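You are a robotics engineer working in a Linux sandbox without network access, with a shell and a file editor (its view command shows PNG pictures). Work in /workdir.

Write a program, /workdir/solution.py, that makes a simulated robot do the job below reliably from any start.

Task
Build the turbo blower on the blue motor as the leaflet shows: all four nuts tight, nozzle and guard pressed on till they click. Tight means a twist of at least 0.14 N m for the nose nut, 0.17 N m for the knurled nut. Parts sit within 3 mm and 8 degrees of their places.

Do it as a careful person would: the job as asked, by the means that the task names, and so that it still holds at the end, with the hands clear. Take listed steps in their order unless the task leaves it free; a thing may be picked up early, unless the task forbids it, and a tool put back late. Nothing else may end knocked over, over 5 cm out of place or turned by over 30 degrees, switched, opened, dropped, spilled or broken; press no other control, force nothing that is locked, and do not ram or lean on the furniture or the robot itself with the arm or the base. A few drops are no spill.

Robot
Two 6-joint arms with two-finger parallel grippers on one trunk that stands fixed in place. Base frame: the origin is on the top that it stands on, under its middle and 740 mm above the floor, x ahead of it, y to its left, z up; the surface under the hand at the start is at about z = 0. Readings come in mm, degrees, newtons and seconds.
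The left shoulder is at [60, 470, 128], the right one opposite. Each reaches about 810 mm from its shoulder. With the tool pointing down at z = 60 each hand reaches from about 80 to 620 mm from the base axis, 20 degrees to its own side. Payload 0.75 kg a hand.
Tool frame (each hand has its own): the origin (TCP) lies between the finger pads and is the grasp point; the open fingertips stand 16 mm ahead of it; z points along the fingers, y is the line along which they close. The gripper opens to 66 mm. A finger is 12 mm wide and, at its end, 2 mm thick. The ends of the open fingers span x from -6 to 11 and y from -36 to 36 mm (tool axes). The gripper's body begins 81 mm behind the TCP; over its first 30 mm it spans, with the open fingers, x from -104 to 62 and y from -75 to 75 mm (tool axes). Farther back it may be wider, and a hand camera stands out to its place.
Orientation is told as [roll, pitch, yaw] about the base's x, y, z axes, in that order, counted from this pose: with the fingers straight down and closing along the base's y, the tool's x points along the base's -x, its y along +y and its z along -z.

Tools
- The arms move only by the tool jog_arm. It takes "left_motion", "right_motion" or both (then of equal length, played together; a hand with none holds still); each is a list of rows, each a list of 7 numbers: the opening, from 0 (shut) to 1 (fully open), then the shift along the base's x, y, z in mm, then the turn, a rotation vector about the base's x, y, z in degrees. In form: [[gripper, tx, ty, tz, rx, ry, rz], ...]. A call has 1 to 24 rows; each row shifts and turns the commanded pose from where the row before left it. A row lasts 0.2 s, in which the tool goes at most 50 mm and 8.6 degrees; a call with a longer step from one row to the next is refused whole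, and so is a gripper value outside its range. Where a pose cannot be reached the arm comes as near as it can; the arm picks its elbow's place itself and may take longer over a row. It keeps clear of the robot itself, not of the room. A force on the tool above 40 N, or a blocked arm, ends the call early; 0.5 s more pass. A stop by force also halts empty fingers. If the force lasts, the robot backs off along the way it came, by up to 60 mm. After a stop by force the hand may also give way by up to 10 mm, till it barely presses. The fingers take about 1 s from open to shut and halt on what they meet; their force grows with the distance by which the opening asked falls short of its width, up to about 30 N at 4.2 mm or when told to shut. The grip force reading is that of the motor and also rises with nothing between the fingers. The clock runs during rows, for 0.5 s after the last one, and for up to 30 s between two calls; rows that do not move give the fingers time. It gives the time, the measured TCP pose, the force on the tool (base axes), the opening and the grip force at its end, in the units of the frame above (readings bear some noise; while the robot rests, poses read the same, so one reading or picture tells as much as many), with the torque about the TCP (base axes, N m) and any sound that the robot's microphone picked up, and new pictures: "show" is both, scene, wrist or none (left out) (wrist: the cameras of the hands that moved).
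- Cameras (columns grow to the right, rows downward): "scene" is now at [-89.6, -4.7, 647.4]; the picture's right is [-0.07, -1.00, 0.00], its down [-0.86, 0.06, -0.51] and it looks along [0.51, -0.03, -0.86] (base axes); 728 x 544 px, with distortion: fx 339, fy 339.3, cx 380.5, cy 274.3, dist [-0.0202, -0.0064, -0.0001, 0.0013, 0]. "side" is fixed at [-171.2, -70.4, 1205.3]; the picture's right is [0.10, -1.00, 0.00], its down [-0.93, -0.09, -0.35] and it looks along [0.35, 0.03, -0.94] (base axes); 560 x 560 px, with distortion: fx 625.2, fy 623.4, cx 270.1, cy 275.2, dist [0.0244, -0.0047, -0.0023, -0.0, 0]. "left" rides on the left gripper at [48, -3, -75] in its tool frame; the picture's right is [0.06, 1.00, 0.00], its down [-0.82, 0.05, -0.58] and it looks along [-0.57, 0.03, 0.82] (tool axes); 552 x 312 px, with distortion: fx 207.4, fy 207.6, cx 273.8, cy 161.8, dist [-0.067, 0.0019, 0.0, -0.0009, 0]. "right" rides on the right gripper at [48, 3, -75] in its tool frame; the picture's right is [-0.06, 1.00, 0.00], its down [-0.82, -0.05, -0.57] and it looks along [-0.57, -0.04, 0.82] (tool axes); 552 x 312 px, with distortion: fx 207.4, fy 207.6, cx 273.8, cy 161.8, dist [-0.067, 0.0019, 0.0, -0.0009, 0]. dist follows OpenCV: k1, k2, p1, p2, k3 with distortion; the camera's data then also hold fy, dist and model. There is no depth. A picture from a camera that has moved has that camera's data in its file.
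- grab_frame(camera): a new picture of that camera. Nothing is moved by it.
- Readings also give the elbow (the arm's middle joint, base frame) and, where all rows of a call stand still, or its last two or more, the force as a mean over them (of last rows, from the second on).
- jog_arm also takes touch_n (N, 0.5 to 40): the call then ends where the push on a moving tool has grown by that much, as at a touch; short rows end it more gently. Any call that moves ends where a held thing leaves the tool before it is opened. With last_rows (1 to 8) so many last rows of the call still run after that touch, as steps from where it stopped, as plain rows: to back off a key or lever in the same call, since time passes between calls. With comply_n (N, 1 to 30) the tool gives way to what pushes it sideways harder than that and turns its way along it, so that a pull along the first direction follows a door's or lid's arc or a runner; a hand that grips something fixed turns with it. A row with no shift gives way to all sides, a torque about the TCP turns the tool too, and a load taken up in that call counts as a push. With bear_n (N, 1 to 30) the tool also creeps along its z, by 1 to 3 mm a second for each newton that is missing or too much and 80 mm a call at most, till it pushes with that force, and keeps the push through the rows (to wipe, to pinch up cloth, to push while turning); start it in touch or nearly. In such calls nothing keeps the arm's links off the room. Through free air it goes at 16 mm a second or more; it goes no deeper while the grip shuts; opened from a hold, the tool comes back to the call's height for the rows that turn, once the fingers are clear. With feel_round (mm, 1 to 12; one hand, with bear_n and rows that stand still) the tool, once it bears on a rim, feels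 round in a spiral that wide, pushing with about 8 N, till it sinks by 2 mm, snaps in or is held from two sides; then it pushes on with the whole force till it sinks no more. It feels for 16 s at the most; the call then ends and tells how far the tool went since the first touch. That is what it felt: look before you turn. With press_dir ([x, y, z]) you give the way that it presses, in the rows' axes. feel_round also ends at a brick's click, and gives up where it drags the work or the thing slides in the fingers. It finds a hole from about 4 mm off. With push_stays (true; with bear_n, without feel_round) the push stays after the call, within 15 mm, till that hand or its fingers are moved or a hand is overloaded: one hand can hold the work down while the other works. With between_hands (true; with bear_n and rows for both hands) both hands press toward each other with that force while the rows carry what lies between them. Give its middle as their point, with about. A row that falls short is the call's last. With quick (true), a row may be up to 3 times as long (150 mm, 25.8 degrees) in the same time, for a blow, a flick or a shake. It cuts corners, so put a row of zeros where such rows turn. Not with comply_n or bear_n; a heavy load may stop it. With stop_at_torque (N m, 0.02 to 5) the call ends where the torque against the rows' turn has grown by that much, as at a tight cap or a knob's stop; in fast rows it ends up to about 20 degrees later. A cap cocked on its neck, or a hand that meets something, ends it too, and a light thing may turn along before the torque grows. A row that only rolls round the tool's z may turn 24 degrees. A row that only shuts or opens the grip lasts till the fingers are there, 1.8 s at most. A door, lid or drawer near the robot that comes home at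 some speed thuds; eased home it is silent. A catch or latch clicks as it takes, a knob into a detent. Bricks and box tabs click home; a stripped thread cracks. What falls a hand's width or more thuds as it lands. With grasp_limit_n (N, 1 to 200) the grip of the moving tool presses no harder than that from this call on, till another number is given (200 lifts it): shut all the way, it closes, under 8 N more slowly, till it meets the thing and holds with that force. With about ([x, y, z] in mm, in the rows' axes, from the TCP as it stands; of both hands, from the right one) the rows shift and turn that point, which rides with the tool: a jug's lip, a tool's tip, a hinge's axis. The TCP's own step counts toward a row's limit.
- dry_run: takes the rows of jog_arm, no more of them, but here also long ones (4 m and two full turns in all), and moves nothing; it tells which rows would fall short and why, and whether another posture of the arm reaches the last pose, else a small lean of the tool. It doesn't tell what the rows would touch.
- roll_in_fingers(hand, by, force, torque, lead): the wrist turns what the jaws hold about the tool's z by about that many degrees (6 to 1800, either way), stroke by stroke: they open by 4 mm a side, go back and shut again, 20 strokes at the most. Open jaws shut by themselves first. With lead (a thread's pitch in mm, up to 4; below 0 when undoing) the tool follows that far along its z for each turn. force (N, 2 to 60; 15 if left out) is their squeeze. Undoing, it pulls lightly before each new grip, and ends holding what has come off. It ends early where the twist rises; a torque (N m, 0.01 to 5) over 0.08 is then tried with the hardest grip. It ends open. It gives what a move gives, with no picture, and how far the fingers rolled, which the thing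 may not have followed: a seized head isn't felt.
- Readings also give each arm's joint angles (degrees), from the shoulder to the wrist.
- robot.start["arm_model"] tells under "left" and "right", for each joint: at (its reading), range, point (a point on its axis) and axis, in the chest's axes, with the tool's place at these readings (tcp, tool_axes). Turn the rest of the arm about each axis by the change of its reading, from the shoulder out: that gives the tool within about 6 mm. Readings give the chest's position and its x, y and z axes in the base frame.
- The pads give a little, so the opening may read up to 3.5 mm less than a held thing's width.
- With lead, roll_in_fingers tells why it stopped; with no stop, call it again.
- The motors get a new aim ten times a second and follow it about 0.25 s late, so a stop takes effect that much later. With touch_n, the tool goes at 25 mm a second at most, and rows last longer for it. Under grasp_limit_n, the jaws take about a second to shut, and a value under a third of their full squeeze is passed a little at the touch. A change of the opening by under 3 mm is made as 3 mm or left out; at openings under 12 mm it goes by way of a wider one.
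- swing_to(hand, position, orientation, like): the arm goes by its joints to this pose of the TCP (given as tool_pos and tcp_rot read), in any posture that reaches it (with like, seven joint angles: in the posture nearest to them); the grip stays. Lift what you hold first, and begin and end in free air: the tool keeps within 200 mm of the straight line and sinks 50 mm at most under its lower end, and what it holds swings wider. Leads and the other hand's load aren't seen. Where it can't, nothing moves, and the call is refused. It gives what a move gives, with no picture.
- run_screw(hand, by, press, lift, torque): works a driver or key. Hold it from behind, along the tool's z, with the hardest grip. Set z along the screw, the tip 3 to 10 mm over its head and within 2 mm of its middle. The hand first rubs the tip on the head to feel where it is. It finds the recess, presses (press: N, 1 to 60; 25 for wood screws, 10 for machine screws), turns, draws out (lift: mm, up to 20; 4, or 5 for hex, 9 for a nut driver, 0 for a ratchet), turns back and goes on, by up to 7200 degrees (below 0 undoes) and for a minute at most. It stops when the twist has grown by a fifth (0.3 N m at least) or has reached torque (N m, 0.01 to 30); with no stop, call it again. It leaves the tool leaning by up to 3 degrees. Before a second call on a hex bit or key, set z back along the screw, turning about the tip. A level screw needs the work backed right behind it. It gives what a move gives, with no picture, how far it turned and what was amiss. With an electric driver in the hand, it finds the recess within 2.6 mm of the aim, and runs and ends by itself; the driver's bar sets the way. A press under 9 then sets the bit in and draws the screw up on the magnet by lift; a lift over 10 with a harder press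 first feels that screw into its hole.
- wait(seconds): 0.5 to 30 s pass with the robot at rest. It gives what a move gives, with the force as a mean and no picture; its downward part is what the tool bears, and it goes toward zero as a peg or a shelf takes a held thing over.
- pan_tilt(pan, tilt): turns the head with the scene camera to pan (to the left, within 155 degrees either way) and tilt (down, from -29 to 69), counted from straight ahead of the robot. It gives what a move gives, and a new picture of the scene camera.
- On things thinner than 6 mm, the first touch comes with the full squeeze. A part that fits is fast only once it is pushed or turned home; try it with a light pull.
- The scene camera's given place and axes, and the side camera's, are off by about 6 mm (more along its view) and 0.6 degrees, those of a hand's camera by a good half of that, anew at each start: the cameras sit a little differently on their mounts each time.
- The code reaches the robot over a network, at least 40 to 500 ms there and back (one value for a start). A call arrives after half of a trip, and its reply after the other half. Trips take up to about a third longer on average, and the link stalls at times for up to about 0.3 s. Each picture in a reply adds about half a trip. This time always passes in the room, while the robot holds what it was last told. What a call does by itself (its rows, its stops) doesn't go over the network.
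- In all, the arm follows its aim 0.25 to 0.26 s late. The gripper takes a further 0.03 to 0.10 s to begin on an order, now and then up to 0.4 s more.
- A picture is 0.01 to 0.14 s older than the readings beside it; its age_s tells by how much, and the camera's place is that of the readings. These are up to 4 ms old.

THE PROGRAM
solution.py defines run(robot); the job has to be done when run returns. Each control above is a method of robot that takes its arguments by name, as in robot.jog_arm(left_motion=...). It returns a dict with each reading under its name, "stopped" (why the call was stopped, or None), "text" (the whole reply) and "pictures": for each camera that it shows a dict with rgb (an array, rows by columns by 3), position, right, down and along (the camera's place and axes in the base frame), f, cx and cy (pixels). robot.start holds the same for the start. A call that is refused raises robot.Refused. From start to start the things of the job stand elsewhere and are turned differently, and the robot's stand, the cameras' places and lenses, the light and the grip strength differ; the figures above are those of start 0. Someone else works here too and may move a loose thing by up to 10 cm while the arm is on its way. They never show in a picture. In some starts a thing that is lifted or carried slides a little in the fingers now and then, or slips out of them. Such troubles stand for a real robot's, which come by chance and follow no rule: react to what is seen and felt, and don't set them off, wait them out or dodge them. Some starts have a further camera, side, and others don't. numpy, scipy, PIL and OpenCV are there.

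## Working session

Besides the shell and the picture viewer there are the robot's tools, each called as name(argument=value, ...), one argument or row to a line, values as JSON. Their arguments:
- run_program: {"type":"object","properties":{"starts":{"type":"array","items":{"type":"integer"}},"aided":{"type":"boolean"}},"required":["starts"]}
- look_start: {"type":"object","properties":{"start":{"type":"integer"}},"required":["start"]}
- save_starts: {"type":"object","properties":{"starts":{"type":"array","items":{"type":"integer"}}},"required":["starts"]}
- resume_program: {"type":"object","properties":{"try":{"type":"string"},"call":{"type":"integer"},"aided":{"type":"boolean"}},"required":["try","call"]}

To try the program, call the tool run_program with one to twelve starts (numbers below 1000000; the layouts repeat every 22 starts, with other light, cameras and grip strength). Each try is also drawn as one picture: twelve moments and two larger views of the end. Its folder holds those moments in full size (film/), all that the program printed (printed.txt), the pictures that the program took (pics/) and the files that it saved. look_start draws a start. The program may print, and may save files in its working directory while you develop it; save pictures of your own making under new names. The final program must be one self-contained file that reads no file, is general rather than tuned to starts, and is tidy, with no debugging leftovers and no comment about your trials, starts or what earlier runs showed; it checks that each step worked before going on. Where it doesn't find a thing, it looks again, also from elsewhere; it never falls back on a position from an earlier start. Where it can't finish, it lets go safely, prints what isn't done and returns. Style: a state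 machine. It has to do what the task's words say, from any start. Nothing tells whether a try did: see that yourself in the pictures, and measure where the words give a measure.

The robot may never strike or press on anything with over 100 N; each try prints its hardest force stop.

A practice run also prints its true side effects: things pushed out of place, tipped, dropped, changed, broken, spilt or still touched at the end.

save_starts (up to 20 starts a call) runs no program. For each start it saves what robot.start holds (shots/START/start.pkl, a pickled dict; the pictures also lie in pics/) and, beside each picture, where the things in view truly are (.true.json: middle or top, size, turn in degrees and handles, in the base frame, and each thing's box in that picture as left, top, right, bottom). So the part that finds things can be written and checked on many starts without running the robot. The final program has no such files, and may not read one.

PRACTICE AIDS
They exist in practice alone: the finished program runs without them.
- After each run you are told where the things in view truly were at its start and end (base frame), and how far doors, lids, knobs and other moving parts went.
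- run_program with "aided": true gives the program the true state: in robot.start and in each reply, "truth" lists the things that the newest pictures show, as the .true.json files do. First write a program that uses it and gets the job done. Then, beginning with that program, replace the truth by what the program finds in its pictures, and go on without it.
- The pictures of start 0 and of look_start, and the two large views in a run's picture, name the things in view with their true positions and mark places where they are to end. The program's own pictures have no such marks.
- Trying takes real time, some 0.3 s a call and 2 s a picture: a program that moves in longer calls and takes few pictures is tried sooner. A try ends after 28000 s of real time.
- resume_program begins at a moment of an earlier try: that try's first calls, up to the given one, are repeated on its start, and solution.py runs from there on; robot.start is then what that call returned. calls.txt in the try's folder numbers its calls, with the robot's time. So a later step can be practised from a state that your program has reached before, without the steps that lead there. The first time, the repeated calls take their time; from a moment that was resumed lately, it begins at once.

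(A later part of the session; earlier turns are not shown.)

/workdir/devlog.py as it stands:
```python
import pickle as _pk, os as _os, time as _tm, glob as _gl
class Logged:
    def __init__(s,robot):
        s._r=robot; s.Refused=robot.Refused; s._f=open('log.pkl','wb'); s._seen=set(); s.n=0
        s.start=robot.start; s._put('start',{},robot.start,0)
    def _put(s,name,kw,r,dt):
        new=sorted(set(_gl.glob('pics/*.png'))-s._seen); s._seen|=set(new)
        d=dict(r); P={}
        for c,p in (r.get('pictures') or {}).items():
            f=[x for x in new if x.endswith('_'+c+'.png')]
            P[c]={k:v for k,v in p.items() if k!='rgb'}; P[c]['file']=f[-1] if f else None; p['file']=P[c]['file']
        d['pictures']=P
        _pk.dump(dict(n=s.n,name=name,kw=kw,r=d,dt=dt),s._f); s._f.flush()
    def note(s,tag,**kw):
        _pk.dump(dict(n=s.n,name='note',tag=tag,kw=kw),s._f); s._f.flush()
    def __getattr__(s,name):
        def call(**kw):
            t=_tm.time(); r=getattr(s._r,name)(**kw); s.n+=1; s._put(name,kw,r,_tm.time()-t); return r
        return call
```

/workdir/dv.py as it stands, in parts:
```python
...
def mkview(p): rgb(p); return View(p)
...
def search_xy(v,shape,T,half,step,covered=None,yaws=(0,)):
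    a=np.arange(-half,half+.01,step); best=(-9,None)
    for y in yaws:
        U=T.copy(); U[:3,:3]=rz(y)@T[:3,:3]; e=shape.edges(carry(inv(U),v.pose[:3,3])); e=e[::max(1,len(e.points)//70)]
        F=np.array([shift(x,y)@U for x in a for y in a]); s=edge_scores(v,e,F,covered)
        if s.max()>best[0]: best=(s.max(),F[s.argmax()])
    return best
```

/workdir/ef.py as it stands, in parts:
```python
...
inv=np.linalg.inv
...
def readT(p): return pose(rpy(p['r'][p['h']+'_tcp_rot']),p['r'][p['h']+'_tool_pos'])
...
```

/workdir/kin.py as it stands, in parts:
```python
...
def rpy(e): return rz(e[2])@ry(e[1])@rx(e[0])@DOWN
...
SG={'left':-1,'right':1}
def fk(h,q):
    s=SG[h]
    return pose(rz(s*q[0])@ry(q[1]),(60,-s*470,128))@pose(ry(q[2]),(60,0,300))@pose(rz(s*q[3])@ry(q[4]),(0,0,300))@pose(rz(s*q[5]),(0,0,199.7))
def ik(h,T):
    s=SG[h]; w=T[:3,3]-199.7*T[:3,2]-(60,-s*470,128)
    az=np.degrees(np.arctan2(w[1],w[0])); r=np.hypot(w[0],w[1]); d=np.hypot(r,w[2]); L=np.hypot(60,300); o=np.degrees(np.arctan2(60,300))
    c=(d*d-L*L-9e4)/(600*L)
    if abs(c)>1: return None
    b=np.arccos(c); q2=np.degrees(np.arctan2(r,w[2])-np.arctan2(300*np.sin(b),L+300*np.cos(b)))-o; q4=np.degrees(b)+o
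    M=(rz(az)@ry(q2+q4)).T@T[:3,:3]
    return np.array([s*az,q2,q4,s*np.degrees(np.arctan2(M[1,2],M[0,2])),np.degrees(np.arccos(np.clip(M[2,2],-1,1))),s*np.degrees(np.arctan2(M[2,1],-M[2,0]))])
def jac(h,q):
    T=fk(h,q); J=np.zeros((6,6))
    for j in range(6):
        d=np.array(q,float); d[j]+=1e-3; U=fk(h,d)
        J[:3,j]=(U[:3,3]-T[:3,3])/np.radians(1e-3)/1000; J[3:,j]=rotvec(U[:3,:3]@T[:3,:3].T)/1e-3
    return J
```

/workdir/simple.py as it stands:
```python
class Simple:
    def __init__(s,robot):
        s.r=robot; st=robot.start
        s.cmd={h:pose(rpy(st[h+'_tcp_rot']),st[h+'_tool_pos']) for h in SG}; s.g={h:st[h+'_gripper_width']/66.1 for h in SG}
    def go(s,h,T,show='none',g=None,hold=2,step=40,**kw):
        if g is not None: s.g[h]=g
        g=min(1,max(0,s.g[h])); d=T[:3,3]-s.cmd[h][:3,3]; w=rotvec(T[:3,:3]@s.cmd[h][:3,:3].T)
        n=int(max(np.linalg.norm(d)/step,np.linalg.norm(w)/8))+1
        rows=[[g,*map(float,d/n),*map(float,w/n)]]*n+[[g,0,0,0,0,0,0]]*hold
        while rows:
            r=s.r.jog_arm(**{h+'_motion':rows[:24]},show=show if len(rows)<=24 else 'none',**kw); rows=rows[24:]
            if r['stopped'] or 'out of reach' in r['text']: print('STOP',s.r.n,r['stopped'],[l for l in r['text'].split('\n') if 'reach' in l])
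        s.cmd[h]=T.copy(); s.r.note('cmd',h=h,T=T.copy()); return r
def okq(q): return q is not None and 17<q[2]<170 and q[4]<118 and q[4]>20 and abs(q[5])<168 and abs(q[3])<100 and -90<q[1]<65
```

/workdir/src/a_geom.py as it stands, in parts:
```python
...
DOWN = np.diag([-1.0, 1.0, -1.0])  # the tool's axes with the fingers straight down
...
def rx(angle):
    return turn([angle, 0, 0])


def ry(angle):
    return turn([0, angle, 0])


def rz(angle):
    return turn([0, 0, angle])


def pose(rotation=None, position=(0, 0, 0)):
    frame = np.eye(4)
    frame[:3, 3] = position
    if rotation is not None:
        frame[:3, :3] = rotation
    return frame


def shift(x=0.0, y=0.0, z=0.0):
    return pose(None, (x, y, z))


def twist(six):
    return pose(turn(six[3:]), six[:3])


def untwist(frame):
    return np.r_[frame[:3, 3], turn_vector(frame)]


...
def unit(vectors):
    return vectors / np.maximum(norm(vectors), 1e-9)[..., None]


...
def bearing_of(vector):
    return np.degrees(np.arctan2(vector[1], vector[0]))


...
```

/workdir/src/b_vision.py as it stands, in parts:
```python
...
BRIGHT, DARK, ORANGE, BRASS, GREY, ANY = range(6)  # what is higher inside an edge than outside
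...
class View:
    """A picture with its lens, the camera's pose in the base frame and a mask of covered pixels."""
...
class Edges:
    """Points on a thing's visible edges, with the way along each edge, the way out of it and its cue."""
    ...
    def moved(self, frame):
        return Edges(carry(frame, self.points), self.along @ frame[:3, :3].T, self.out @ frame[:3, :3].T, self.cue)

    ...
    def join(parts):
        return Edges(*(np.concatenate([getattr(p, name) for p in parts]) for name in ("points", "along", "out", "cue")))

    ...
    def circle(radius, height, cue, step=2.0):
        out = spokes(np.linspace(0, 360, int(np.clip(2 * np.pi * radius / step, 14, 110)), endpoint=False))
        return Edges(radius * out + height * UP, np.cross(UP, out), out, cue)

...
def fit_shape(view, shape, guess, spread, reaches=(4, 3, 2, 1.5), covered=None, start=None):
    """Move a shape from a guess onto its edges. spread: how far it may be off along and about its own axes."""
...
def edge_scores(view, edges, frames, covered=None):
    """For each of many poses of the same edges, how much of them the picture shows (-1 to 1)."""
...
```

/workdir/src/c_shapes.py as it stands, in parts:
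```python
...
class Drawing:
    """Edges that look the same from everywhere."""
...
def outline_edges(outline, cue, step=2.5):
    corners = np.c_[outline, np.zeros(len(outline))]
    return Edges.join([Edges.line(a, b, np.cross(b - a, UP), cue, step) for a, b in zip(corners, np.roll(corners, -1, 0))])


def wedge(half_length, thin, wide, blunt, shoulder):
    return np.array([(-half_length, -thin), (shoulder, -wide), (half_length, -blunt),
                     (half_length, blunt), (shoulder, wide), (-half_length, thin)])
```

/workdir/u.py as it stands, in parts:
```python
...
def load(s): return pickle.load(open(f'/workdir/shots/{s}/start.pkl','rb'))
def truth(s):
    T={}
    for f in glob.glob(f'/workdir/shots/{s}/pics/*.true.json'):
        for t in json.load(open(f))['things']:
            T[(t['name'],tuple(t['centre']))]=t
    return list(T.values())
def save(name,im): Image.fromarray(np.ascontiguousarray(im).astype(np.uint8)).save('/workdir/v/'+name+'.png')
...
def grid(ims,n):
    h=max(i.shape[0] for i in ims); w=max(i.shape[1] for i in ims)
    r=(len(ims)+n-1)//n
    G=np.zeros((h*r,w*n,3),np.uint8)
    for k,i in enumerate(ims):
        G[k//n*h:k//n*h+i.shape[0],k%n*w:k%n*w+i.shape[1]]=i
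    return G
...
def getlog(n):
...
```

View /workdir/v/a.png

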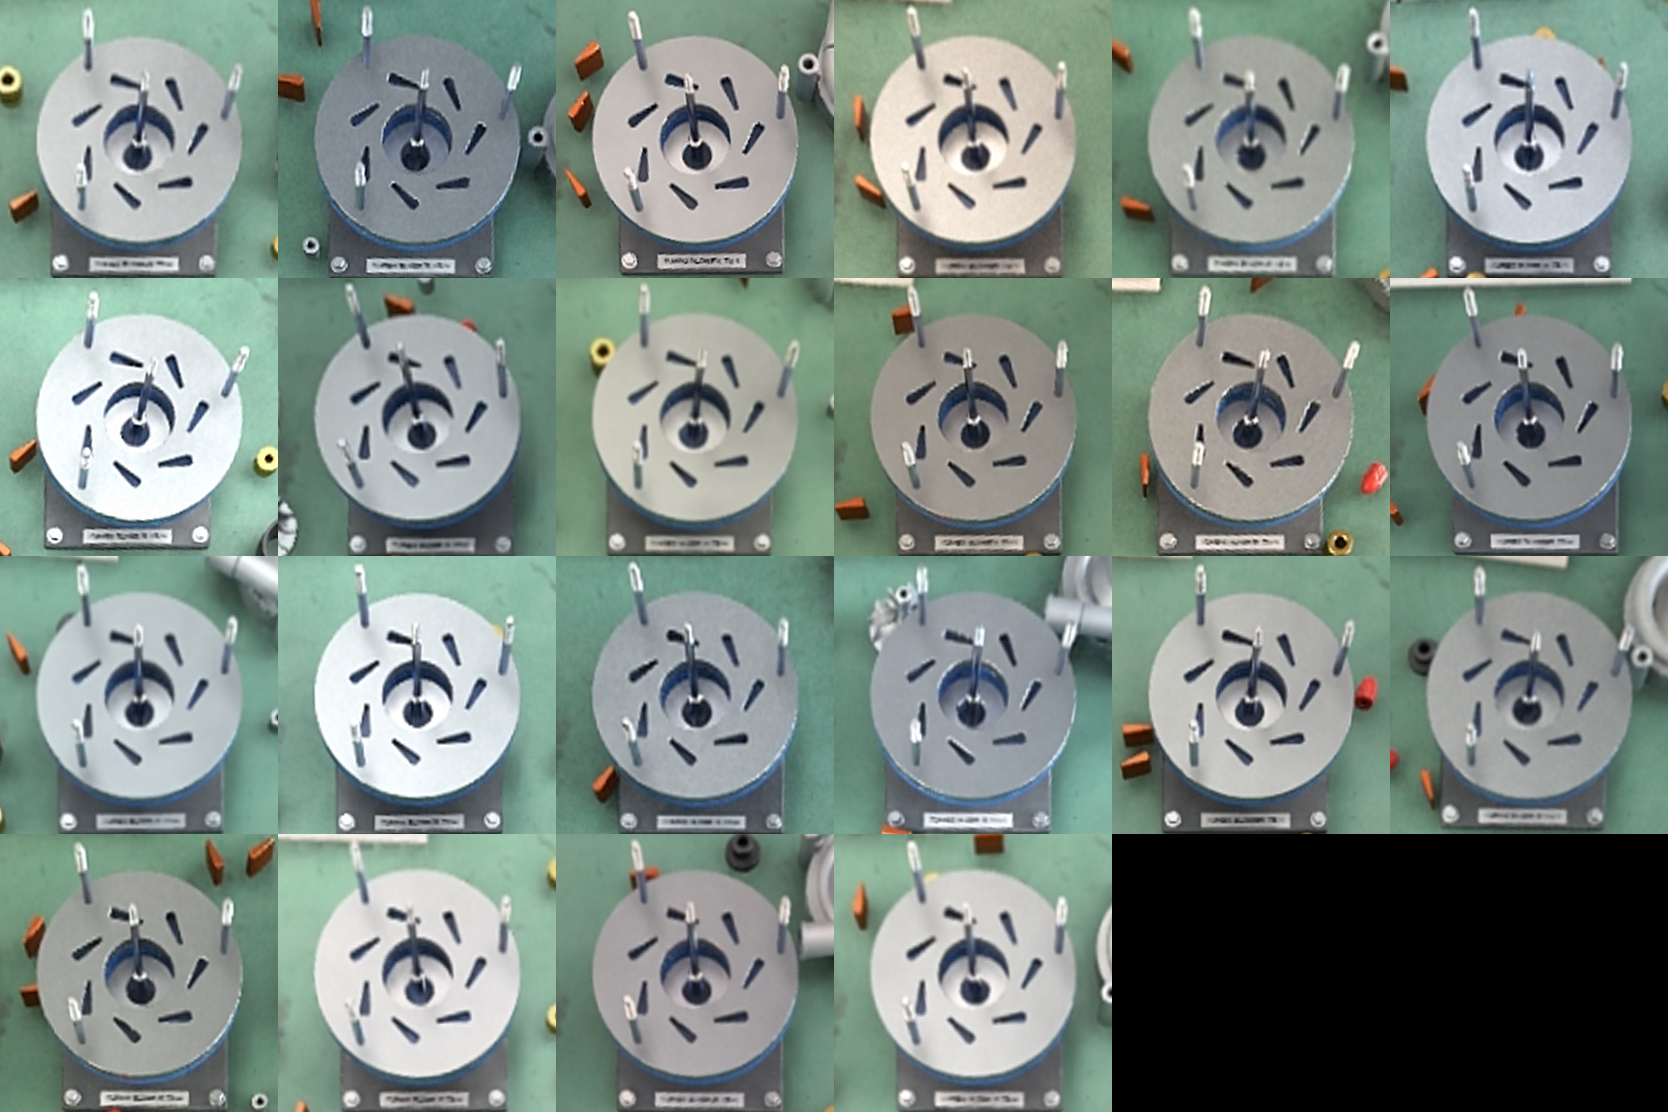

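```bash
cd /workdir; cat exp.py; python - <<'E'
from dv import *
L=getlog('7_1')
print(len(L)); 
for e in L[1:4]:
    if 'r' in e: print(e['r']['text'][:900])
import json
# reach of all parts
for s in range(22):
    out=[]
    for t in truth(s):
        c=np.array(t['centre']); d=min(np.hypot(c[0]-60,c[1]-470),np.hypot(c[0]-60,c[1]+470))
        if d>520 or d<230: out.append((t['name'][:9],c[:2].astype(int).tolist(),int(d)))
    print(s,len(truth(s)),out)
E
```

```text
def run(robot):
    robot=Logged(robot); S=Simple(robot)
    S.go('left',pose(rpy([0,0,0]),[330,250,200]))
    S.go('right',pose(rpy([0,0,30]),[300,-40,200]))
    def st(tag,rows):
        rows=[[1,*r,0,0,0] for r in rows]
        robot.jog_arm(left_motion=rows,right_motion=rows); robot.note('s',tag_=tag,d=np.sum(rows,0)[1:4])
    for k in range(6): st('zero',[[0,0,0]])
    for k in range(3): st('zero5',[[0,0,0]]*10)
    for ax in range(3):
        for sg in (1,-1):
            for k in range(14):
                d=np.zeros(3); d[ax]=sg*(.5 if ax<2 else -1.5); st('ramp',[d.tolist()])
    for rep in range(6):
        st('off',[[(-1)**rep*10,(-1)**(rep//2)*10,(-1)**rep*15]]); st('back',[[-(-1)**rep*10,-(-1)**(rep//2)*10,-(-1)**rep*15]])
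        A=[np.array([.3,.3,1.])*a for a in (0,12,12,-11,-11,10,10,-9,-9,8,8,-7,-7,6,6,-5,-5,4,4,-3,-3,0,0)]
        st('dither',np.diff(A,axis=0).tolist())
227
time_s: 2.4
left_tool_pos: [327.6, 250.2, 206.6]
left_tcp_rot: [0.1, -0.8, 0.1]
left_contact_force: [1.4, 0.0, 6.3]
left_mean force: [1.69, -0.76, 7.35]
left_torque: [0.17, 0.3, -0.05]
left_gripper_width: 66.0
left_grip_force: 0.1
left_joint angles: [39.7, -2.7, 0.0, 97.2, -0.6, 84.9, 39.9]
left_elbow: [95.0, 440.9, 429.9]
right_tool_pos: [297.0, -193.1, 299.0]
right_tcp_rot: [-0.4, 0.5, 0.1]
right_contact_force: [1.3, 2.2, 2.4]
right_mean force: [2.29, 2.77, 3.38]
right_torque: [-0.19, 0.07, -0.04]
right_gripper_width: 66.0
right_grip_force: 0.1
right_joint angles: [49.4, 3.2, 0.0, 72.5, 0.2, 105.0, 49.3]
right_elbow: [110.0, -412.0, 423.8]
left joints allow a turn about the tool's z of: [210.0, -130.0]
chest position: [-0.1, 0.1, 128.1]
chest axes: [[1.0, 0.0, 0.0], [0.0, 1.0, 0.0], [0.0, 0.0, 1.0]]
head pan, tilt: [-7.5, 61.7]
time_s: 4.5
left_tool_pos: [327.5, 250.2, 206.0]
left_tcp_rot: [0.2, -0.7, 0.1]
left_contact_force: [-0.2, 0.0, 5.4]
left_mean force: [0.8, 0.31, 5.52]
left_torque: [0.13, 0.27, -0.04]
left_gripper_width: 66.0
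left_grip_force: 0.0
left_joint angles: [39.8, -2.6, 0.0, 97.3, -0.6, 84.9, 39.9]
left_elbow: [95.0, 440.9, 429.9]
right_tool_pos: [300.7, -45.8, 198.7]
right_tcp_rot: [0.2, 0.2, 29.5]
right_contact_force: [-9.0, -16.9, -5.9]
right_mean force: [-8.77, -16.11, -5.77]
right_torque: [-0.31, 0.14, -0.05]
right_gripper_width: 66.0
right_grip_force: 0.0
right_joint angles: [60.3, 27.1, 0.0, 57.1, 0.3, 95.9, 30.8]
right_elbow: [154.1, -304.9, 368.1]
right joints allow a turn about the tool's z of: [140.0, -200.0]
chest position: [-0.1, 0.1, 128.1]
chest axes: [[1.0, 0.0, 0.0], [0.0, 1.0, 0.0], [0.0, 0.0, 1.0]]
head pan, tilt: [-7.5, 61.7]
0 16 [('foil bear', [425, 78], 535), ('knurled n', [108, -344], 134)]
1 16 [('diffuser ', [428, 5], 593), ('diffuser ', [481, 135], 538), ('diffuser ', [424, 74], 537), ('diffuser ', [490, 46], 603)]
2 16 [('thrust co', [276, 487], 216), ('diffuser ', [241, 341], 222), ('knurled n', [158, -306], 191)]
3 16 [('spacer sl', [170, 327], 180)]
4 16 [('diffuser ', [260, 413], 207), ('diffuser ', [444, -16], 594)]
5 16 [('foil bear', [219, 409], 170), ('diffuser ', [282, 470], 222), ('diffuser ', [420, -6], 587), ('diffuser ', [430, -75], 541), ('nose nut', [188, -415], 139), ('knurled n', [467, -16], 609)]
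6 16 [('small imp', [161, 341], 163), ('diffuser ', [391, -67], 521), ('knurled n', [266, -437], 208)]
7 16 [('foil bear', [261, 557], 219), ('spacer sl', [519, 107], 585), ('diffuser ', [483, 131], 542), ('diffuser ', [213, 389], 173), ('scroll ca', [467, -124], 534), ('nose nut', [461, 66], 569)]
8 16 [('foil bear', [431, 38], 569), ('diffuser ', [170, 287], 213), ('diffuser ', [79, 257], 213), ('diffuser ', [527, -104], 593), ('scroll ca', [577, -232], 569)]
9 16 [('foil bear', [213, 319], 214), ('thrust co', [113, 261], 215), ('small imp', [281, 455], 221), ('spacer sl', [37, 272], 199), ('diffuser ', [471, 121], 539), ('diffuser ', [418, 18], 576), ('scroll ca', [528, -199], 540)]
10 16 [('small imp', [116, 287], 191), ('diffuser ', [431, -85], 534), ('diffuser ', [311, -3], 530), ('diffuser ', [518, -124], 574), ('scroll ca', [556, -290], 527)]
11 16 [('foil bear', [250, 452], 190), ('thrust co', [98, 285], 188), ('diffuser ', [146, 281], 207), ('diffuser ', [462, 67], 569), ('nose nut', [205, -370], 176), ('knurled n', [110, -260], 215)]
12 16 [('thrust co', [445, 67], 557), ('diffuser ', [58, 257], 213), ('scroll ca', [504, -164], 539), ('knurled n', [34, -330], 142)]
13 16 [('small imp', [286, 430], 229), ('diffuser ', [187, 314], 201), ('knurled n', [430, -75], 541), ('knurled n', [104, -350], 127)]
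14 16 [('small imp', [200, 356], 180), ('diffuser ', [448, 86], 545), ('scroll ca', [515, -154], 553), ('knurled n', [108, -353], 126)]
15 16 [('small imp', [445, 14], 596), ('diffuser ', [434, 107], 521), ('knurled n', [256, -352], 228)]
16 16 [('foil bear', [169, 313], 191), ('thrust co', [435, -48], 564), ('diffuser ', [484, 127], 545)]
17 16 [('foil bear', [189, 333], 188), ('spacer sl', [374, -14], 553), ('knurled n', [188, -509], 133)]
18 16 [('diffuser ', [161, 389], 129), ('diffuser ', [485, -20], 618), ('diffuser ', [491, -68], 589), ('knurled n', [166, -348], 161)]
19 16 [('diffuser ', [285, 424], 229), ('diffuser ', [233, 335], 219), ('diffuser ', [190, 390], 152), ('diffuser ', [422, 75], 535), ('knurled n', [472, -90], 560)]
20 16 [('thrust co', [505, 7], 642), ('small imp', [258, 491], 199), ('diffuser ', [135, 302], 183), ('diffuser ', [466, 106], 545)]
21 16 [('foil bear', [452, 94], 543), ('thrust co', [186, 496], 128), ('diffuser ', [505, 40], 618)]
```

```bash
cd /workdir; cat > exp.py <<'E'
def run(robot):
    robot=Logged(robot); S=Simple(robot); rng=np.random.default_rng(int(robot.start['left_tool_pos'][0]*10))
    tr=[t for t in robot.start['truth']]
    key=sorted(tuple(t['centre'][:2]) for t in tr if t['name']=='scroll casing')
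    import cv2
    p=robot.start['pictures']['scene']; v=View(p)
    w=outline_edges(wedge(15.25,1.85,4.9,3,12),DARK,2.5)
    F=np.array([shift(x,y,86) for x in np.arange(200,420,3) for y in np.arange(-180,180,3)])
    M=F[edge_scores(v,Edges.circle(92.5,0,GREY,12),F).argmax()][:3,3]; robot.note('motor',M=M)
    def swing(h,pos,rot):
        r=robot.swing_to(hand=h,position=list(map(float,pos)),orientation=list(map(float,rot))); S.cmd[h]=pose(rpy(rot),pos); robot.note('cmd',h=h,T=S.cmd[h].copy()); S.g[h]=1
    park={'left':[300,380,260],'right':[300,-380,260]}
    for h in SG: swing(h,park[h],[0,0,0])
    mount=pose(np.array([[0,-.82,-.57],[1,0,0],[0,-.57,.82]]),(48,0,-75))
    for h in SG:
        sh=np.array([60,-SG[h]*470,0]); az=bearing_of(M-sh); poses=[]
        while len(poses)<18:
            yaw=az+rng.uniform(-110,110); R=rz(yaw)@rx(rng.normal()*10)@ry(rng.uniform(-15,30))@DOWN
            look=R@unit(np.array([-.3+rng.normal()*.1,rng.normal()*.15,.95])); z=rng.uniform(200,290)
            cam=M-look*((z+75-86)/-look[2]); T=pose(R,cam-R@[48,0,-75]); q=ik(h,T)
            if okq(q) and q[2]>25 and T[2,3]>195 and T[0,3]<390 and T[0,3]>170: poses.append((yaw,T))
        poses.sort(key=lambda a:a[0])
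        for _,T in poses: S.go(h,T,show='wrist',hold=3)
        T=poses[9][1]; q=ik(h,T)
        for k in range(6):
            d=np.array([2,3,2,3,3,4.])*rng.choice([-1,1],6); d[1]=-abs(d[1]) if T[2,3]<215 else d[1]
            S.go(h,fk(h,q+d),hold=1); S.go(h,T,show='wrist',hold=3)
        S.go(h,pose(rpy([0,0,0]),[300,-SG[h]*150,260])); S.go(h,pose(rpy([0,0,0]),park[h]))
    S.go('right',pose(rz(90)@ry(-40)@DOWN,[300,-130,260]))
    for yaw in (0,-90,-45):
        S.go('left',pose(rpy([0,0,yaw]),[300,130,260]),g=1,show='scene'); robot.grab_frame(camera='right')
    S.go('left',pose(rpy([0,0,-90]),[300,100,260]),g=1); robot.grab_frame(camera='right')
    for g in (.5,.25,0): S.go('left',S.cmd['left'],g=g,hold=5,show='wrist'); robot.grab_frame(camera='right')
E
cat src/a_geom.py src/b_vision.py src/c_shapes.py kin.py devlog.py simple.py exp.py > solution.py
```

```text
(no output)
```

run_program(
  starts=[0,2,4,9],
  aided=true,
)

```text
start 0: the program ran to its end; ended at 161 s after 82 calls; force stops 0; side effects: none; picture: runs/008_start0/film.png
truly, at the start (base frame, mm): foil bearing middle [425.0, 78.0, 11.0], turned -8.0 degrees; thrust collar middle [321.0, 387.0, 8.0], turned 58.0 degrees; small impeller middle [230.0, 233.0, 23.0], turned 158.0 degrees; spacer sleeve middle [196.0, -67.0, 8.0], turned -18.0 degrees; diffuser vane middle [303.0, 62.0, 12.0], turned 120.0 degrees; diffuser vane middle [298.0, 180.0, 12.0], turned 89.0 degrees; diffuser vane middle [221.0, 117.0, 12.0], turned 32.0 degrees; diffuser vane middle [358.0, 457.0, 12.0], turned 52.0 degrees; diffuser vane middle [317.0, 266.0, 12.0], turned 115.0 degrees; diffuser vane middle [288.0, 119.0, 12.0], turned 63.0 degrees; diffuser vane middle [429.0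, 279.0, 12.0], turned -137.0 degrees; scroll casing middle [380.0, -275.0, 35.0], turned 177.0 degrees; nose nut middle [131.0, 197.0, 10.0], turned -84.0 degrees; knurled nut middle [223.0, -298.0, 9.0], turned -41.0 degrees; knurled nut middle [262.0, -202.0, 9.0], turned -178.0 degrees; knurled nut middle [108.0, -344.0, 9.0], turned 106.0 degrees
truly, at the end (base frame, mm): foil bearing middle [425.0, 78.0, 11.0], turned -8.0 degrees; thrust collar middle [321.0, 387.0, 8.0], turned 58.0 degrees; small impeller middle [230.0, 233.0, 23.0], turned 158.0 degrees; spacer sleeve middle [196.0, -67.0, 8.0], turned -18.0 degrees; diffuser vane middle [303.0, 62.0, 12.0], turned 120.0 degrees; diffuser vane middle [298.0, 180.0, 12.0], turned 89.0 degrees; diffuser vane middle [221.0, 117.0, 12.0], turned 32.0 degrees; diffuser vane middle [358.0, 457.0, 12.0], turned 52.0 degrees; diffuser vane middle [317.0, 266.0, 12.0], turned 115.0 degrees; diffuser vane middle [288.0, 119.0, 12.0], turned 63.0 degrees; diffuser vane middle [429.0, 279.0, 12.0], turned -137.0 degrees; scroll casing middle [380.0, -275.0, 35.0], turned 177.0 degrees; nose nut middle [131.0, 197.0, 10.0], turned -84.0 degrees; knurled nut middle [223.0, -298.0, 9.0], turned -41.0 degrees; knurled nut middle [262.0, -202.0, 9.0], turned -178.0 degrees; knurled nut middle [108.0, -344.0, 9.0], turned 106.0 degrees

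start 2: the program ran to its end; ended at 183 s after 82 calls; force stops 0; side effects: none; picture: runs/008_start2/film.png
truly, at the start (base frame, mm): foil bearing middle [191.0, 250.0, 11.0], turned -141.0 degrees; thrust collar middle [276.0, 487.0, 8.0], turned 101.0 degrees; small impeller middle [-37.0, 239.0, 23.0], turned 121.0 degrees; spacer sleeve middle [467.0, 223.0, 8.0], turned 94.0 degrees; diffuser vane middle [269.0, 176.0, 12.0], turned -146.0 degrees; diffuser vane middle [398.0, 163.0, 12.0], turned -48.0 degrees; diffuser vane middle [391.0, 346.0, 12.0], turned 109.0 degrees; diffuser vane middle [241.0, 341.0, 12.0], turned -61.0 degrees; diffuser vane middle [462.0, 464.0, 12.0], turned -180.0 degrees; diffuser vane middle [92.0, 44.0, 12.0], turned -143.0 degrees; diffuser vane middle [348.0, 170.0, 12.0], turned 146.0 degrees; scroll casing middle [386.0, -131.0, 35.0], turned 80.0 degrees; nose nut middle [338.0, -301.0, 10.0], turned 150.0 degrees; knurled nut middle [158.0, -306.0, 9.0], turned 104.0 degrees; knurled nut middle [144.0, -127.0, 9.0], turned -35.0 degrees; knurled nut middle [202.0, -113.0, 9.0], turned 161.0 degrees
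truly, at the end (base frame, mm): foil bearing middle [191.0, 250.0, 11.0], turned -141.0 degrees; thrust collar middle [276.0, 487.0, 8.0], turned 101.0 degrees; small impeller middle [-37.0, 239.0, 23.0], turned 121.0 degrees; spacer sleeve middle [467.0, 223.0, 8.0], turned 94.0 degrees; diffuser vane middle [269.0, 176.0, 12.0], turned -146.0 degrees; diffuser vane middle [398.0, 163.0, 12.0], turned -48.0 degrees; diffuser vane middle [391.0, 346.0, 12.0], turned 109.0 degrees; diffuser vane middle [241.0, 341.0, 12.0], turned -61.0 degrees; diffuser vane middle [462.0, 464.0, 12.0], turned -180.0 degrees; diffuser vane middle [92.0, 44.0, 12.0], turned -143.0 degrees; diffuser vane middle [348.0, 170.0, 12.0], turned 146.0 degrees; scroll casing middle [386.0, -131.0, 35.0], turned 80.0 degrees; nose nut middle [338.0, -301.0, 10.0], turned 150.0 degrees; knurled nut middle [158.0, -306.0, 9.0], turned 104.0 degrees; knurled nut middle [144.0, -127.0, 9.0], turned -35.0 degrees; knurled nut middle [202.0, -113.0, 9.0], turned 161.0 degrees

start 4: the program ran to its end; ended at 142 s after 81 calls; force stops 0; side effects: none; picture: runs/008_start4/film.png
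truly, at the start (base frame, mm): foil bearing middle [84.0, 69.0, 11.0], turned -32.0 degrees; thrust collar middle [319.0, 236.0, 8.0], turned 124.0 degrees; small impeller middle [265.0, 326.0, 23.0], turned -25.0 degrees; spacer sleeve middle [451.0, 230.0, 8.0], turned -16.0 degrees; diffuser vane middle [297.0, 116.0, 12.0], turned 74.0 degrees; diffuser vane middle [491.0, 319.0, 12.0], turned 113.0 degrees; diffuser vane middle [173.0, 36.0, 12.0], turned 155.0 degrees; diffuser vane middle [260.0, 413.0, 12.0], turned 148.0 degrees; diffuser vane middle [264.0, 201.0, 12.0], turned 70.0 degrees; diffuser vane middle [456.0, 137.0, 12.0], turned -124.0 degrees; diffuser vane middle [444.0, -16.0, 12.0], turned -165.0 degrees; scroll casing middle [464.0, -204.0, 35.0], turned -122.0 degrees; nose nut middle [213.0, 92.0, 10.0], turned 52.0 degrees; knurled nut middle [225.0, -140.0, 9.0], turned 144.0 degrees; knurled nut middle [399.0, -378.0, 9.0], turned -33.0 degrees; knurled nut middle [332.0, -389.0, 9.0], turned 159.0 degrees
truly, at the end (base frame, mm): foil bearing middle [84.0, 69.0, 11.0], turned -32.0 degrees; thrust collar middle [319.0, 236.0, 8.0], turned 124.0 degrees; small impeller middle [265.0, 326.0, 23.0], turned -25.0 degrees; spacer sleeve middle [451.0, 230.0, 8.0], turned -16.0 degrees; diffuser vane middle [297.0, 116.0, 12.0], turned 74.0 degrees; diffuser vane middle [491.0, 319.0, 12.0], turned 113.0 degrees; diffuser vane middle [173.0, 36.0, 12.0], turned 155.0 degrees; diffuser vane middle [260.0, 413.0, 12.0], turned 148.0 degrees; diffuser vane middle [264.0, 201.0, 12.0], turned 70.0 degrees; diffuser vane middle [456.0, 137.0, 12.0], turned -124.0 degrees; diffuser vane middle [444.0, -16.0, 12.0], turned -165.0 degrees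; scroll casing middle [464.0, -204.0, 35.0], turned -122.0 degrees; nose nut middle [213.0, 92.0, 10.0], turned 52.0 degrees; knurled nut middle [225.0, -140.0, 9.0], turned 144.0 degrees; knurled nut middle [399.0, -378.0, 9.0], turned -33.0 degrees; knurled nut middle [332.0, -389.0, 9.0], turned 159.0 degrees

start 9: the program ran to its end; ended at 155 s after 81 calls; force stops 0; side effects: none; picture: runs/008_start9/film.png
truly, at the start (base frame, mm): foil bearing middle [213.0, 319.0, 11.0], turned 113.0 degrees; thrust collar middle [113.0, 261.0, 8.0], turned 132.0 degrees; small impeller middle [281.0, 455.0, 23.0], turned -149.0 degrees; spacer sleeve middle [37.0, 272.0, 8.0], turned -107.0 degrees; diffuser vane middle [296.0, 244.0, 12.0], turned -175.0 degrees; diffuser vane middle [471.0, 121.0, 12.0], turned -73.0 degrees; diffuser vane middle [289.0, 287.0, 12.0], turned 128.0 degrees; diffuser vane middle [420.0, 501.0, 12.0], turned -143.0 degrees; diffuser vane middle [278.0, 179.0, 12.0], turned -80.0 degrees; diffuser vane middle [466.0, 294.0, 12.0], turned 158.0 degrees; diffuser vane middle [418.0, 18.0, 12.0], turned 122.0 degrees; scroll casing middle [528.0, -199.0, 35.0], turned 151.0 degrees; nose nut middle [214.0, 115.0, 10.0], turned 157.0 degrees; knurled nut middle [380.0, -225.0, 9.0], turned 178.0 degrees; knurled nut middle [274.0, -330.0, 9.0], turned -141.0 degrees; knurled nut middle [219.0, -6.0, 9.0], turned -87.0 degrees
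truly, at the end (base frame, mm): foil bearing middle [213.0, 319.0, 11.0], turned 113.0 degrees; thrust collar middle [113.0, 261.0, 8.0], turned 132.0 degrees; small impeller middle [281.0, 455.0, 23.0], turned -149.0 degrees; spacer sleeve middle [37.0, 272.0, 8.0], turned -107.0 degrees; diffuser vane middle [296.0, 244.0, 12.0], turned -175.0 degrees; diffuser vane middle [471.0, 121.0, 12.0], turned -73.0 degrees; diffuser vane middle [289.0, 287.0, 12.0], turned 128.0 degrees; diffuser vane middle [420.0, 501.0, 12.0], turned -143.0 degrees; diffuser vane middle [278.0, 179.0, 12.0], turned -80.0 degrees; diffuser vane middle [466.0, 294.0, 12.0], turned 158.0 degrees; diffuser vane middle [418.0, 18.0, 12.0], turned 122.0 degrees; scroll casing middle [528.0, -199.0, 35.0], turned 151.0 degrees; nose nut middle [214.0, 115.0, 10.0], turned 157.0 degrees; knurled nut middle [380.0, -225.0, 9.0], turned 178.0 degrees; knurled nut middle [274.0, -330.0, 9.0], turned -141.0 degrees; knurled nut middle [219.0, -6.0, 9.0], turned -87.0 degrees
```

```bash
cd /workdir; cat > cal1.py <<'E'
from dv import *
w=outline_edges(wedge(15.25,1.85,4.9,3,12),DARK,2.5)
slots=Edges.join([w.moved(pose(rz(13+i*360/7))@pose(rz(60),(51.85,0,0))) for i in range(7)])
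P=Drawing(Edges.join([slots,Edges.circle(92.5,0,GREY,4),Edges.circle(31.7,0,ANY,3)]))
D={}
for s in (0,2,4,9):
    L=getlog(f'8_{s}'); M=[e for e in L if e.get('tag')=='motor'][0]['kw']['M']
    for h in SG:
        ps=[]
        for e in L[1:]:
            if 'r' in e and h in e['r']['pictures'] and e['name']=='jog_arm': p=e['r']['pictures'][h]; p['r']=e['r']; p['h']=h; ps.append(p)
        ps=ps[:24]; mx=np.sort([rgb(p).astype(float).max(2) for p in ps],0)[-5]; fm=ndi.binary_dilation(ndi.binary_opening(mx<110,iterations=2),iterations=3).astype(np.uint8)
        out=[]
        for p in ps:
            v=mkview(p); v.covered=fm
            sc,U=search_xy(v,P,shift(*M),36,3,yaws=(-6,-3,0,3,6)); f=fit_shape(v,P,U,[8,8,12,4,4,4],(6,6,5,4,3,2,1.5,1.5))
            out.append(dict(q=np.delete(p['r'][h+'_joint angles'],2),T=readT(p),C=v.pose,P=f.pose,share=f.share,count=f.count,I=f.information,guess=U,file=p['file'],p={k:x for k,x in p.items() if k not in('rgb','r')}))
        D[s,h]=out; print(s,h,np.array([o['share'] for o in out]),np.mean([untwist(o['P']) for o in out],0),np.std([untwist(o['P']) for o in out],0))
pickle.dump(D,open('cal8.pkl','wb'))
E
time python cal1.py
```

```text
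0 left [0.91 0.92 0.95 0.92 0.96 0.92 0.91 0.93 0.93 0.93 0.95 0.95 0.95 0.94 0.94 0.92 0.95 0.94 0.93 0.92 0.92 0.92 0.93 0.92] [319.01 -58.23  86.74  -1.17  -2.06  -1.49] [4.02 2.62 1.62 0.16 0.31 0.45]
0 right [0.94 0.94 0.94 0.93 0.94 0.93 0.95 0.92 0.92 0.95 0.96 0.91 0.93 0.95 0.92 0.92 0.92 0.94 0.96 0.95 0.95 0.96 0.95 0.94] [318.77 -52.3   79.73  -0.34   0.66  -1.98] [1.43 2.01 0.62 0.3  0.27 0.13]
2 left [0.94 0.96 0.93 0.94 0.96 0.88 0.95 0.95 0.94 0.93 0.95 0.94 0.93 0.95 0.95 0.92 0.97 0.97 0.95 0.92 0.95 0.94 0.93 0.95] [270.    50.37  88.37  -0.36  -0.24  -2.58] [1.33 2.04 0.85 0.52 0.48 0.13]
2 right [0.91 0.93 0.94 0.9  0.97 0.93 0.92 0.91 0.93 0.92 0.93 0.93 0.93 0.92 0.94 0.95 0.97 0.94 0.94 0.92 0.93 0.92 0.91 0.94] [271.58  41.94  81.26  -1.8   -1.26   1.63] [2.66 3.3  2.58 0.3  0.29 0.38]
4 left [0.96 0.95 0.97 0.93 0.92 0.93 0.96 0.95 0.93 0.97 0.96 0.92 0.94 0.93 0.93 0.93 0.92 0.98 0.96 0.96 0.95 0.96 0.94 0.95] [320.81   4.36  86.82  -0.35   0.41   2.84] [2.54 2.31 0.98 0.72 0.49 0.19]
4 right [0.91 0.9  0.88 0.87 0.88 0.88 0.88 0.9  0.91 0.9  0.86 0.83 0.88 0.87 0.85 0.9  0.94 0.88 0.87 0.86 0.89 0.9  0.88 0.88] [324.73  -6.79  75.24  -2.3   -2.12  -0.63] [2.75 2.6  3.53 0.55 0.44 0.31]
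9 left [0.9  0.91 0.98 0.95 0.9  0.92 0.9  0.94 0.89 0.93 0.99 0.96 0.94 0.91 0.89 0.92 0.91 0.92 0.95 0.93 0.92 0.91 0.93 0.94] [308.54  46.98  88.09  -2.28   2.67  -0.77] [3.82 2.95 3.6  0.51 0.42 0.42]
9 right [0.91 0.91 0.82 0.9  0.88 0.92 0.9  0.9  0.89 0.85 0.85 0.89 0.84 0.89 0.88 0.88 0.84 0.91 0.85 0.85 0.84 0.84 0.84 0.84] [315.8   42.95  86.64   0.37   1.45   0.87] [3.49 2.36 1.81 0.4  0.32 0.24]
real	0m39.178s
user	0m38.856s
sys	0m0.251s
```

```bash
cd /workdir; cat > cal2.py <<'E'
from dv import *
from scipy.optimize import least_squares as LS
D=pickle.load(open('cal8.pkl','rb'))
def levers(h,q):
    a=np.radians; s=np.sin
    xe=300*s(a(q[1]))+60*np.cos(a(q[1])); xw=300*s(a(q[1]+q[2])); J=jac(h,q)
    t=J[2,4]; r=J[2,3]   # dz/dq of tcp (m/rad)
    return xe/300,xw/300,-t/.2,-r/.2
for (s,h),O in D.items():
    prev=None; L=getlog(f'8_{s}'); qs=[(e['n'],np.delete(e['r'][h+'_joint angles'],2)) for e in L if 'r' in e and h+'_joint angles' in e['r']]
    ns=[e['n'] for e in L[1:] if 'r' in e and h in e['r']['pictures'] and e['name']=='jog_arm']; qd=dict(qs)
    Mn=np.mean([untwist(inv(o['T'])@o['C']) for o in O],0)
    for o,n in zip(O,ns):
        o['dir']=np.tanh((qd[n]-qd[n-1])/.3); o['T']=o['C']@inv(twist(Mn)); o['q']=ik(h,o['T']); o['Mn']=twist(Mn); o['lev']=levers(h,o['q']); o['obs']=inv(o['C'])@o['P']
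    print(s,h,Mn)
def res(h,O,off,mount,plate,sag,back,scale):
    out=[]
    for o in O:
        xe,xw,t,r=o['lev']; d=off+np.array([0,sag[0]*xe+sag[1]*xw+sag[5]*t,sag[2]*xw+sag[6]*t,sag[3]*r,sag[4]*t,0])+back*o['dir']
        C=fk(h,o['q']+d)@o['Mn']@twist(mount); X=o['obs'].copy(); X[:3,3]*=scale
        out.append(untwist(inv(plate)@C@X))
    return np.array(out)
W=np.array([.2,.2,.2,.08,.08,.05])
def run(use_sag,use_back):
    def un(x):
        g=x[:15]; R={}
        for i,s in enumerate((0,2,4,9)):
            y=x[15+27*i:42+27*i]; plate=pose(rz(y[2]),(y[0],y[1],g[0]))
            for j,h in enumerate(SG): z=y[3+12*j:15+12*j]; R[s,h]=(z[:6],z[6:],plate,g[2:9]*use_sag,g[9:15]*use_back,g[1])
        return R
    def f(x):
        R=un(x); return np.concatenate([np.r_[(res(k[1],D[k],*a)/W).ravel(),a[0]/2,a[1]/[3,3,3,.4,.4,.4]] for k,a in R.items()]+[x[2:15]/1.5])
    x=np.r_[86,1,np.zeros(13)]
    for p in((320,-50),(270,50),(320,0),(320,50)): x=np.r_[x,p,np.zeros(25)]
    n=len(f(x)); S=np.zeros((n,len(x)),bool); S[:,:15]=1; m=24*6+12
    for i in range(4):
        for j in range(2): S[(2*i+j)*m:(2*i+j+1)*m,15+27*i:18+27*i]=1; S[(2*i+j)*m:(2*i+j+1)*m,18+27*i+12*j:30+27*i+12*j]=1
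    x=LS(f,x,jac_sparsity=S,tr_options=dict(atol=1e-12,btol=1e-12,maxiter=3000),x_scale='jac',max_nfev=12).x; print('z,scale',x[0],x[1],'sag',x[2:9],'back',x[9:15]); R=un(x)
    for k,a in R.items(): print(k,'off',a[0],'mount',a[1],untwist(a[2])[[0,1,5]],'rms',res(k[1],D[k],*a).std(0))
    return R
run(0,0); R=run(1,1)
k=(0,'left'); print(np.c_[res(k[1],D[k],*R[k]),[o['q'] for o in D[k]]])
E
time python cal2.py
```

```text
0 left [ 47.84  -2.72 -74.48 -28.04 -26.44  83.74]
0 right [ 48.04   3.22 -74.63 -26.86 -28.58  90.3 ]
2 left [ 47.89  -2.58 -74.47 -28.06 -26.51  83.59]
2 right [ 48.33   3.08 -74.67 -26.84 -28.45  90.22]
4 left [ 47.97  -2.7  -74.43 -28.13 -26.41  83.66]
4 right [ 48.36   2.82 -74.57 -26.86 -28.6   90.18]
9 left [ 48.18  -2.92 -74.47 -28.09 -26.47  83.63]
9 right [ 47.59   2.56 -74.44 -26.84 -28.55  90.22]
z,scale 82.25200811472915 1.0029996558138194 sag [0. 0. 0. 0. 0. 0. 0.] back [0. 0. 0. 0. 0. 0.]
(0, 'left') off [-0.74  0.21 -0.59  0.85  2.54  1.39] mount [ 2.01  1.67  3.86 -0.18 -0.11 -0.18] [318.6  -48.61   0.43] rms [0.22 0.29 0.5  0.15 0.09 0.07]
(0, 'right') off [ 0.5   0.19 -0.12 -0.17 -0.62 -1.93] mount [-0.68  0.37 -4.48 -0.05 -0.01 -0.09] [318.6  -48.61   0.43] rms [0.13 0.16 0.18 0.12 0.09 0.07]
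(2, 'left') off [-0.45 -0.01  0.56  0.27 -0.44  2.19] mount [-1.04  0.02  2.99  0.32  0.33  0.14] [272.72  50.76   0.02] rms [0.23 0.25 0.51 0.14 0.14 0.05]
(2, 'right') off [-0.5   0.08  0.06  1.49 -1.1   1.46] mount [-3.35  2.01  0.74 -0.34  0.14  0.23] [272.72  50.76   0.02] rms [0.14 0.18 0.3  0.1  0.11 0.07]
(4, 'left') off [-0.05 -0.09  0.77 -0.04 -1.02 -3.02] mount [-0.53  3.16  2.49  0.4  -0.05  0.12] [321.39   0.45  -0.18] rms [0.21 0.21 0.39 0.09 0.12 0.04]
(4, 'right') off [-1.11 -0.24  0.24  3.12 -0.53 -1.05] mount [-2.44  4.51 -3.26 -0.41  0.12  0.08] [321.39   0.45  -0.18] rms [0.15 0.18 0.33 0.16 0.13 0.12]
(9, 'left') off [ 1.05  0.57 -0.38 -3.64  0.72  1.3 ] mount [-0.68  2.12  5.35 -0.15 -0.23 -0.21] [319.05  52.27   0.2 ] rms [0.19 0.29 0.28 0.14 0.14 0.05]
(9, 'right') off [ 1.    0.51 -0.37 -1.63 -0.5   1.21] mount [ 2.83  3.42  5.15 -0.23  0.07  0.05] [319.05  52.27   0.2 ] rms [0.26 0.27 0.44 0.19 0.17 0.06]
z,scale 82.88588550678821 1.0025571470200894 sag [-0.06 -0.09  0.1  -0.16  0.39  0.33 -0.57] back [-0.   -0.01 -0.   -0.   -0.   -0.  ]
(0, 'left') off [-0.78  0.35 -0.68  0.85  2.49  1.34] mount [ 2.06  2.11  3.26 -0.19 -0.11 -0.18] [318.98 -48.62   0.41] rms [0.21 0.27 0.5  0.15 0.09 0.07]
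(0, 'right') off [ 0.47  0.35 -0.27 -0.18 -0.62 -1.93] mount [-0.67  0.68 -5.   -0.07 -0.01 -0.09] [318.98 -48.62   0.41] rms [0.13 0.17 0.19 0.12 0.08 0.06]
(2, 'left') off [-0.49  0.15  0.41  0.27 -0.43  2.17] mount [-1.04  0.34  2.52  0.31  0.33  0.15] [273.08  50.77   0.03] rms [0.23 0.27 0.51 0.14 0.13 0.05]
(2, 'right') off [-0.54  0.22 -0.02  1.51 -1.17  1.41] mount [-3.42  2.49  0.09 -0.34  0.16  0.24] [273.08  50.77   0.03] rms [0.14 0.17 0.3  0.09 0.1  0.07]
(4, 'left') off [-0.08  0.07  0.64 -0.04 -1.03 -3.06] mount [-0.51  3.51  1.97  0.39 -0.05  0.12] [321.7    0.43  -0.19] rms [0.22 0.23 0.38 0.09 0.13 0.05]
(4, 'right') off [-1.13 -0.08  0.12  3.11 -0.55 -1.07] mount [-2.45  4.91 -3.85 -0.42  0.13  0.08] [321.7    0.43  -0.19] rms [0.16 0.19 0.34 0.16 0.12 0.12]
(9, 'left') off [ 1.02  0.73 -0.54 -3.64  0.74  1.28] mount [-0.67  2.46  4.91 -0.15 -0.23 -0.21] [319.29  52.21   0.2 ] rms [0.21 0.26 0.26 0.11 0.14 0.05]
(9, 'right') off [ 0.98  0.65 -0.47 -1.64 -0.53  1.19] mount [ 2.84  3.79  4.55 -0.23  0.06  0.05] [319.29  52.21   0.2 ] rms [0.26 0.28 0.42 0.19 0.16 0.06]
[[   0.11   -0.2     0.09    0.21   -0.04    0.11   66.37   40.74   31.25   -4.27  107.56 -108.23]
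 [   0.08   -0.18    0.52    0.25   -0.16    0.1    60.92   20.6    61.91    3.73   97.54 -105.72]
 [  -0.07    0.01    0.6     0.28   -0.12    0.01   56.07   35.08   38.62    4.76   94.56  -97.55]
 [  -0.06   -0.23    1.1     0.14   -0.07    0.04   47.8    25.71   49.02   16.55   91.6  -102.59]
 [   0.05   -0.21    0.25    0.21   -0.01    0.05   58.4    25.65   58.92    5.33   72.33  -90.42]
 [   0.25    0.11    0.8     0.07    0.08   -0.02   54.91   33.73   38.65    9.79  102.49  -52.96]
 [   0.11    0.06   -0.27    0.18   -0.15    0.1    68.26   19.94   67.89   -4.53   81.42  -25.5 ]
 [  -0.61    0.26   -0.87    0.29   -0.23   -0.02   84.11   10.12   71.62  -26.55   88.54   -1.51]
 [  -0.49    0.24   -0.31    0.25   -0.01   -0.11   70.75   27.85   39.39    0.17  104.29   -6.92]
 [   0.17   -0.13    0.04   -0.05   -0.03    0.02   62.96   29.81   45.33   -6.86  100.15   -3.69]
 [   0.14    0.22   -0.34    0.04   -0.09   -0.02   63.22   28.11   52.17    4.72   91.39    6.76]
 [  -0.17   -0.16    0.11   -0.07   -0.12   -0.06   59.06   27.83   43.44    3.05  108.4     3.87]
 [  -0.06    0.19   -0.39    0.08   -0.12   -0.1    66.81   32.75   44.25   -6.73   96.79   15.18]
 [   0.11   -0.88   -0.73   -0.17   -0.15   -0.04   57.35   -7.15   89.7     6.35   81.08   32.37]
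 [   0.12    0.05   -0.78    0.12   -0.3    -0.16   66.18   34.98   29.96    0.27  114.42   47.92]
 [  -0.2    -0.49    0.91   -0.1    -0.2     0.1    44.37    9.28   74.9    23.86   82.64   46.39]
 [   0.29    0.07   -0.33    0.03   -0.15    0.1    59.9     8.7    85.9    19.82   60.06   72.37]
 [  -0.18    0.43    0.18    0.38   -0.29   -0.03   62.91   33.96   44.92   11.5    98.85  101.68]
 [  -0.13   -0.06   -0.11   -0.05   -0.12   -0.     62.73   32.22   45.44   -6.76   99.59   -3.08]
 [   0.04    0.11    0.19   -0.05   -0.09    0.03   62.99   31.73   46.35   -6.9    99.15   -3.25]
 [  -0.02   -0.09   -0.28   -0.18   -0.15    0.03   63.06   29.68   46.19   -6.9    99.77   -3.25]
 [   0.18    0.23   -0.19   -0.02   -0.15   -0.05   62.98   29.46   46.24   -6.68  100.21   -3.24]
 [   0.14   -0.08   -0.03    0.01    0.      0.03   63.09   32.3    45.32   -6.9   100.17   -3.19]
 [   0.21    0.09    0.11   -0.03   -0.03    0.07   62.62   32.46   45.9    -7.01   99.57   -3.72]]
real	0m6.355s
user	0m6.528s
sys	0m0.028s
```

```bash
cd /workdir; cat > t.py <<'E'
from dv import *
L=getlog('8_0'); P=[(c,p) for e in L[1:] if 'r' in e for c,p in e['r']['pictures'].items()][48:]
print([c for c,p in P])
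R=[rgb(p)[::-1,::-1] for c,p in P if c=='right']; Lf=[rgb(p)[::-1,::-1] for c,p in P if c=='left']
g=lambda im:(255*(im/255.)**.6).astype(np.uint8)
save('a',grid([up(g(i[:,76:476]),2) for i in R[:4]+R[-1:]+Lf[:1]],3))
E
python t.py
```

```text
['scene', 'right', 'scene', 'right', 'scene', 'right', 'right', 'left', 'right', 'left', 'right', 'left', 'right']
```

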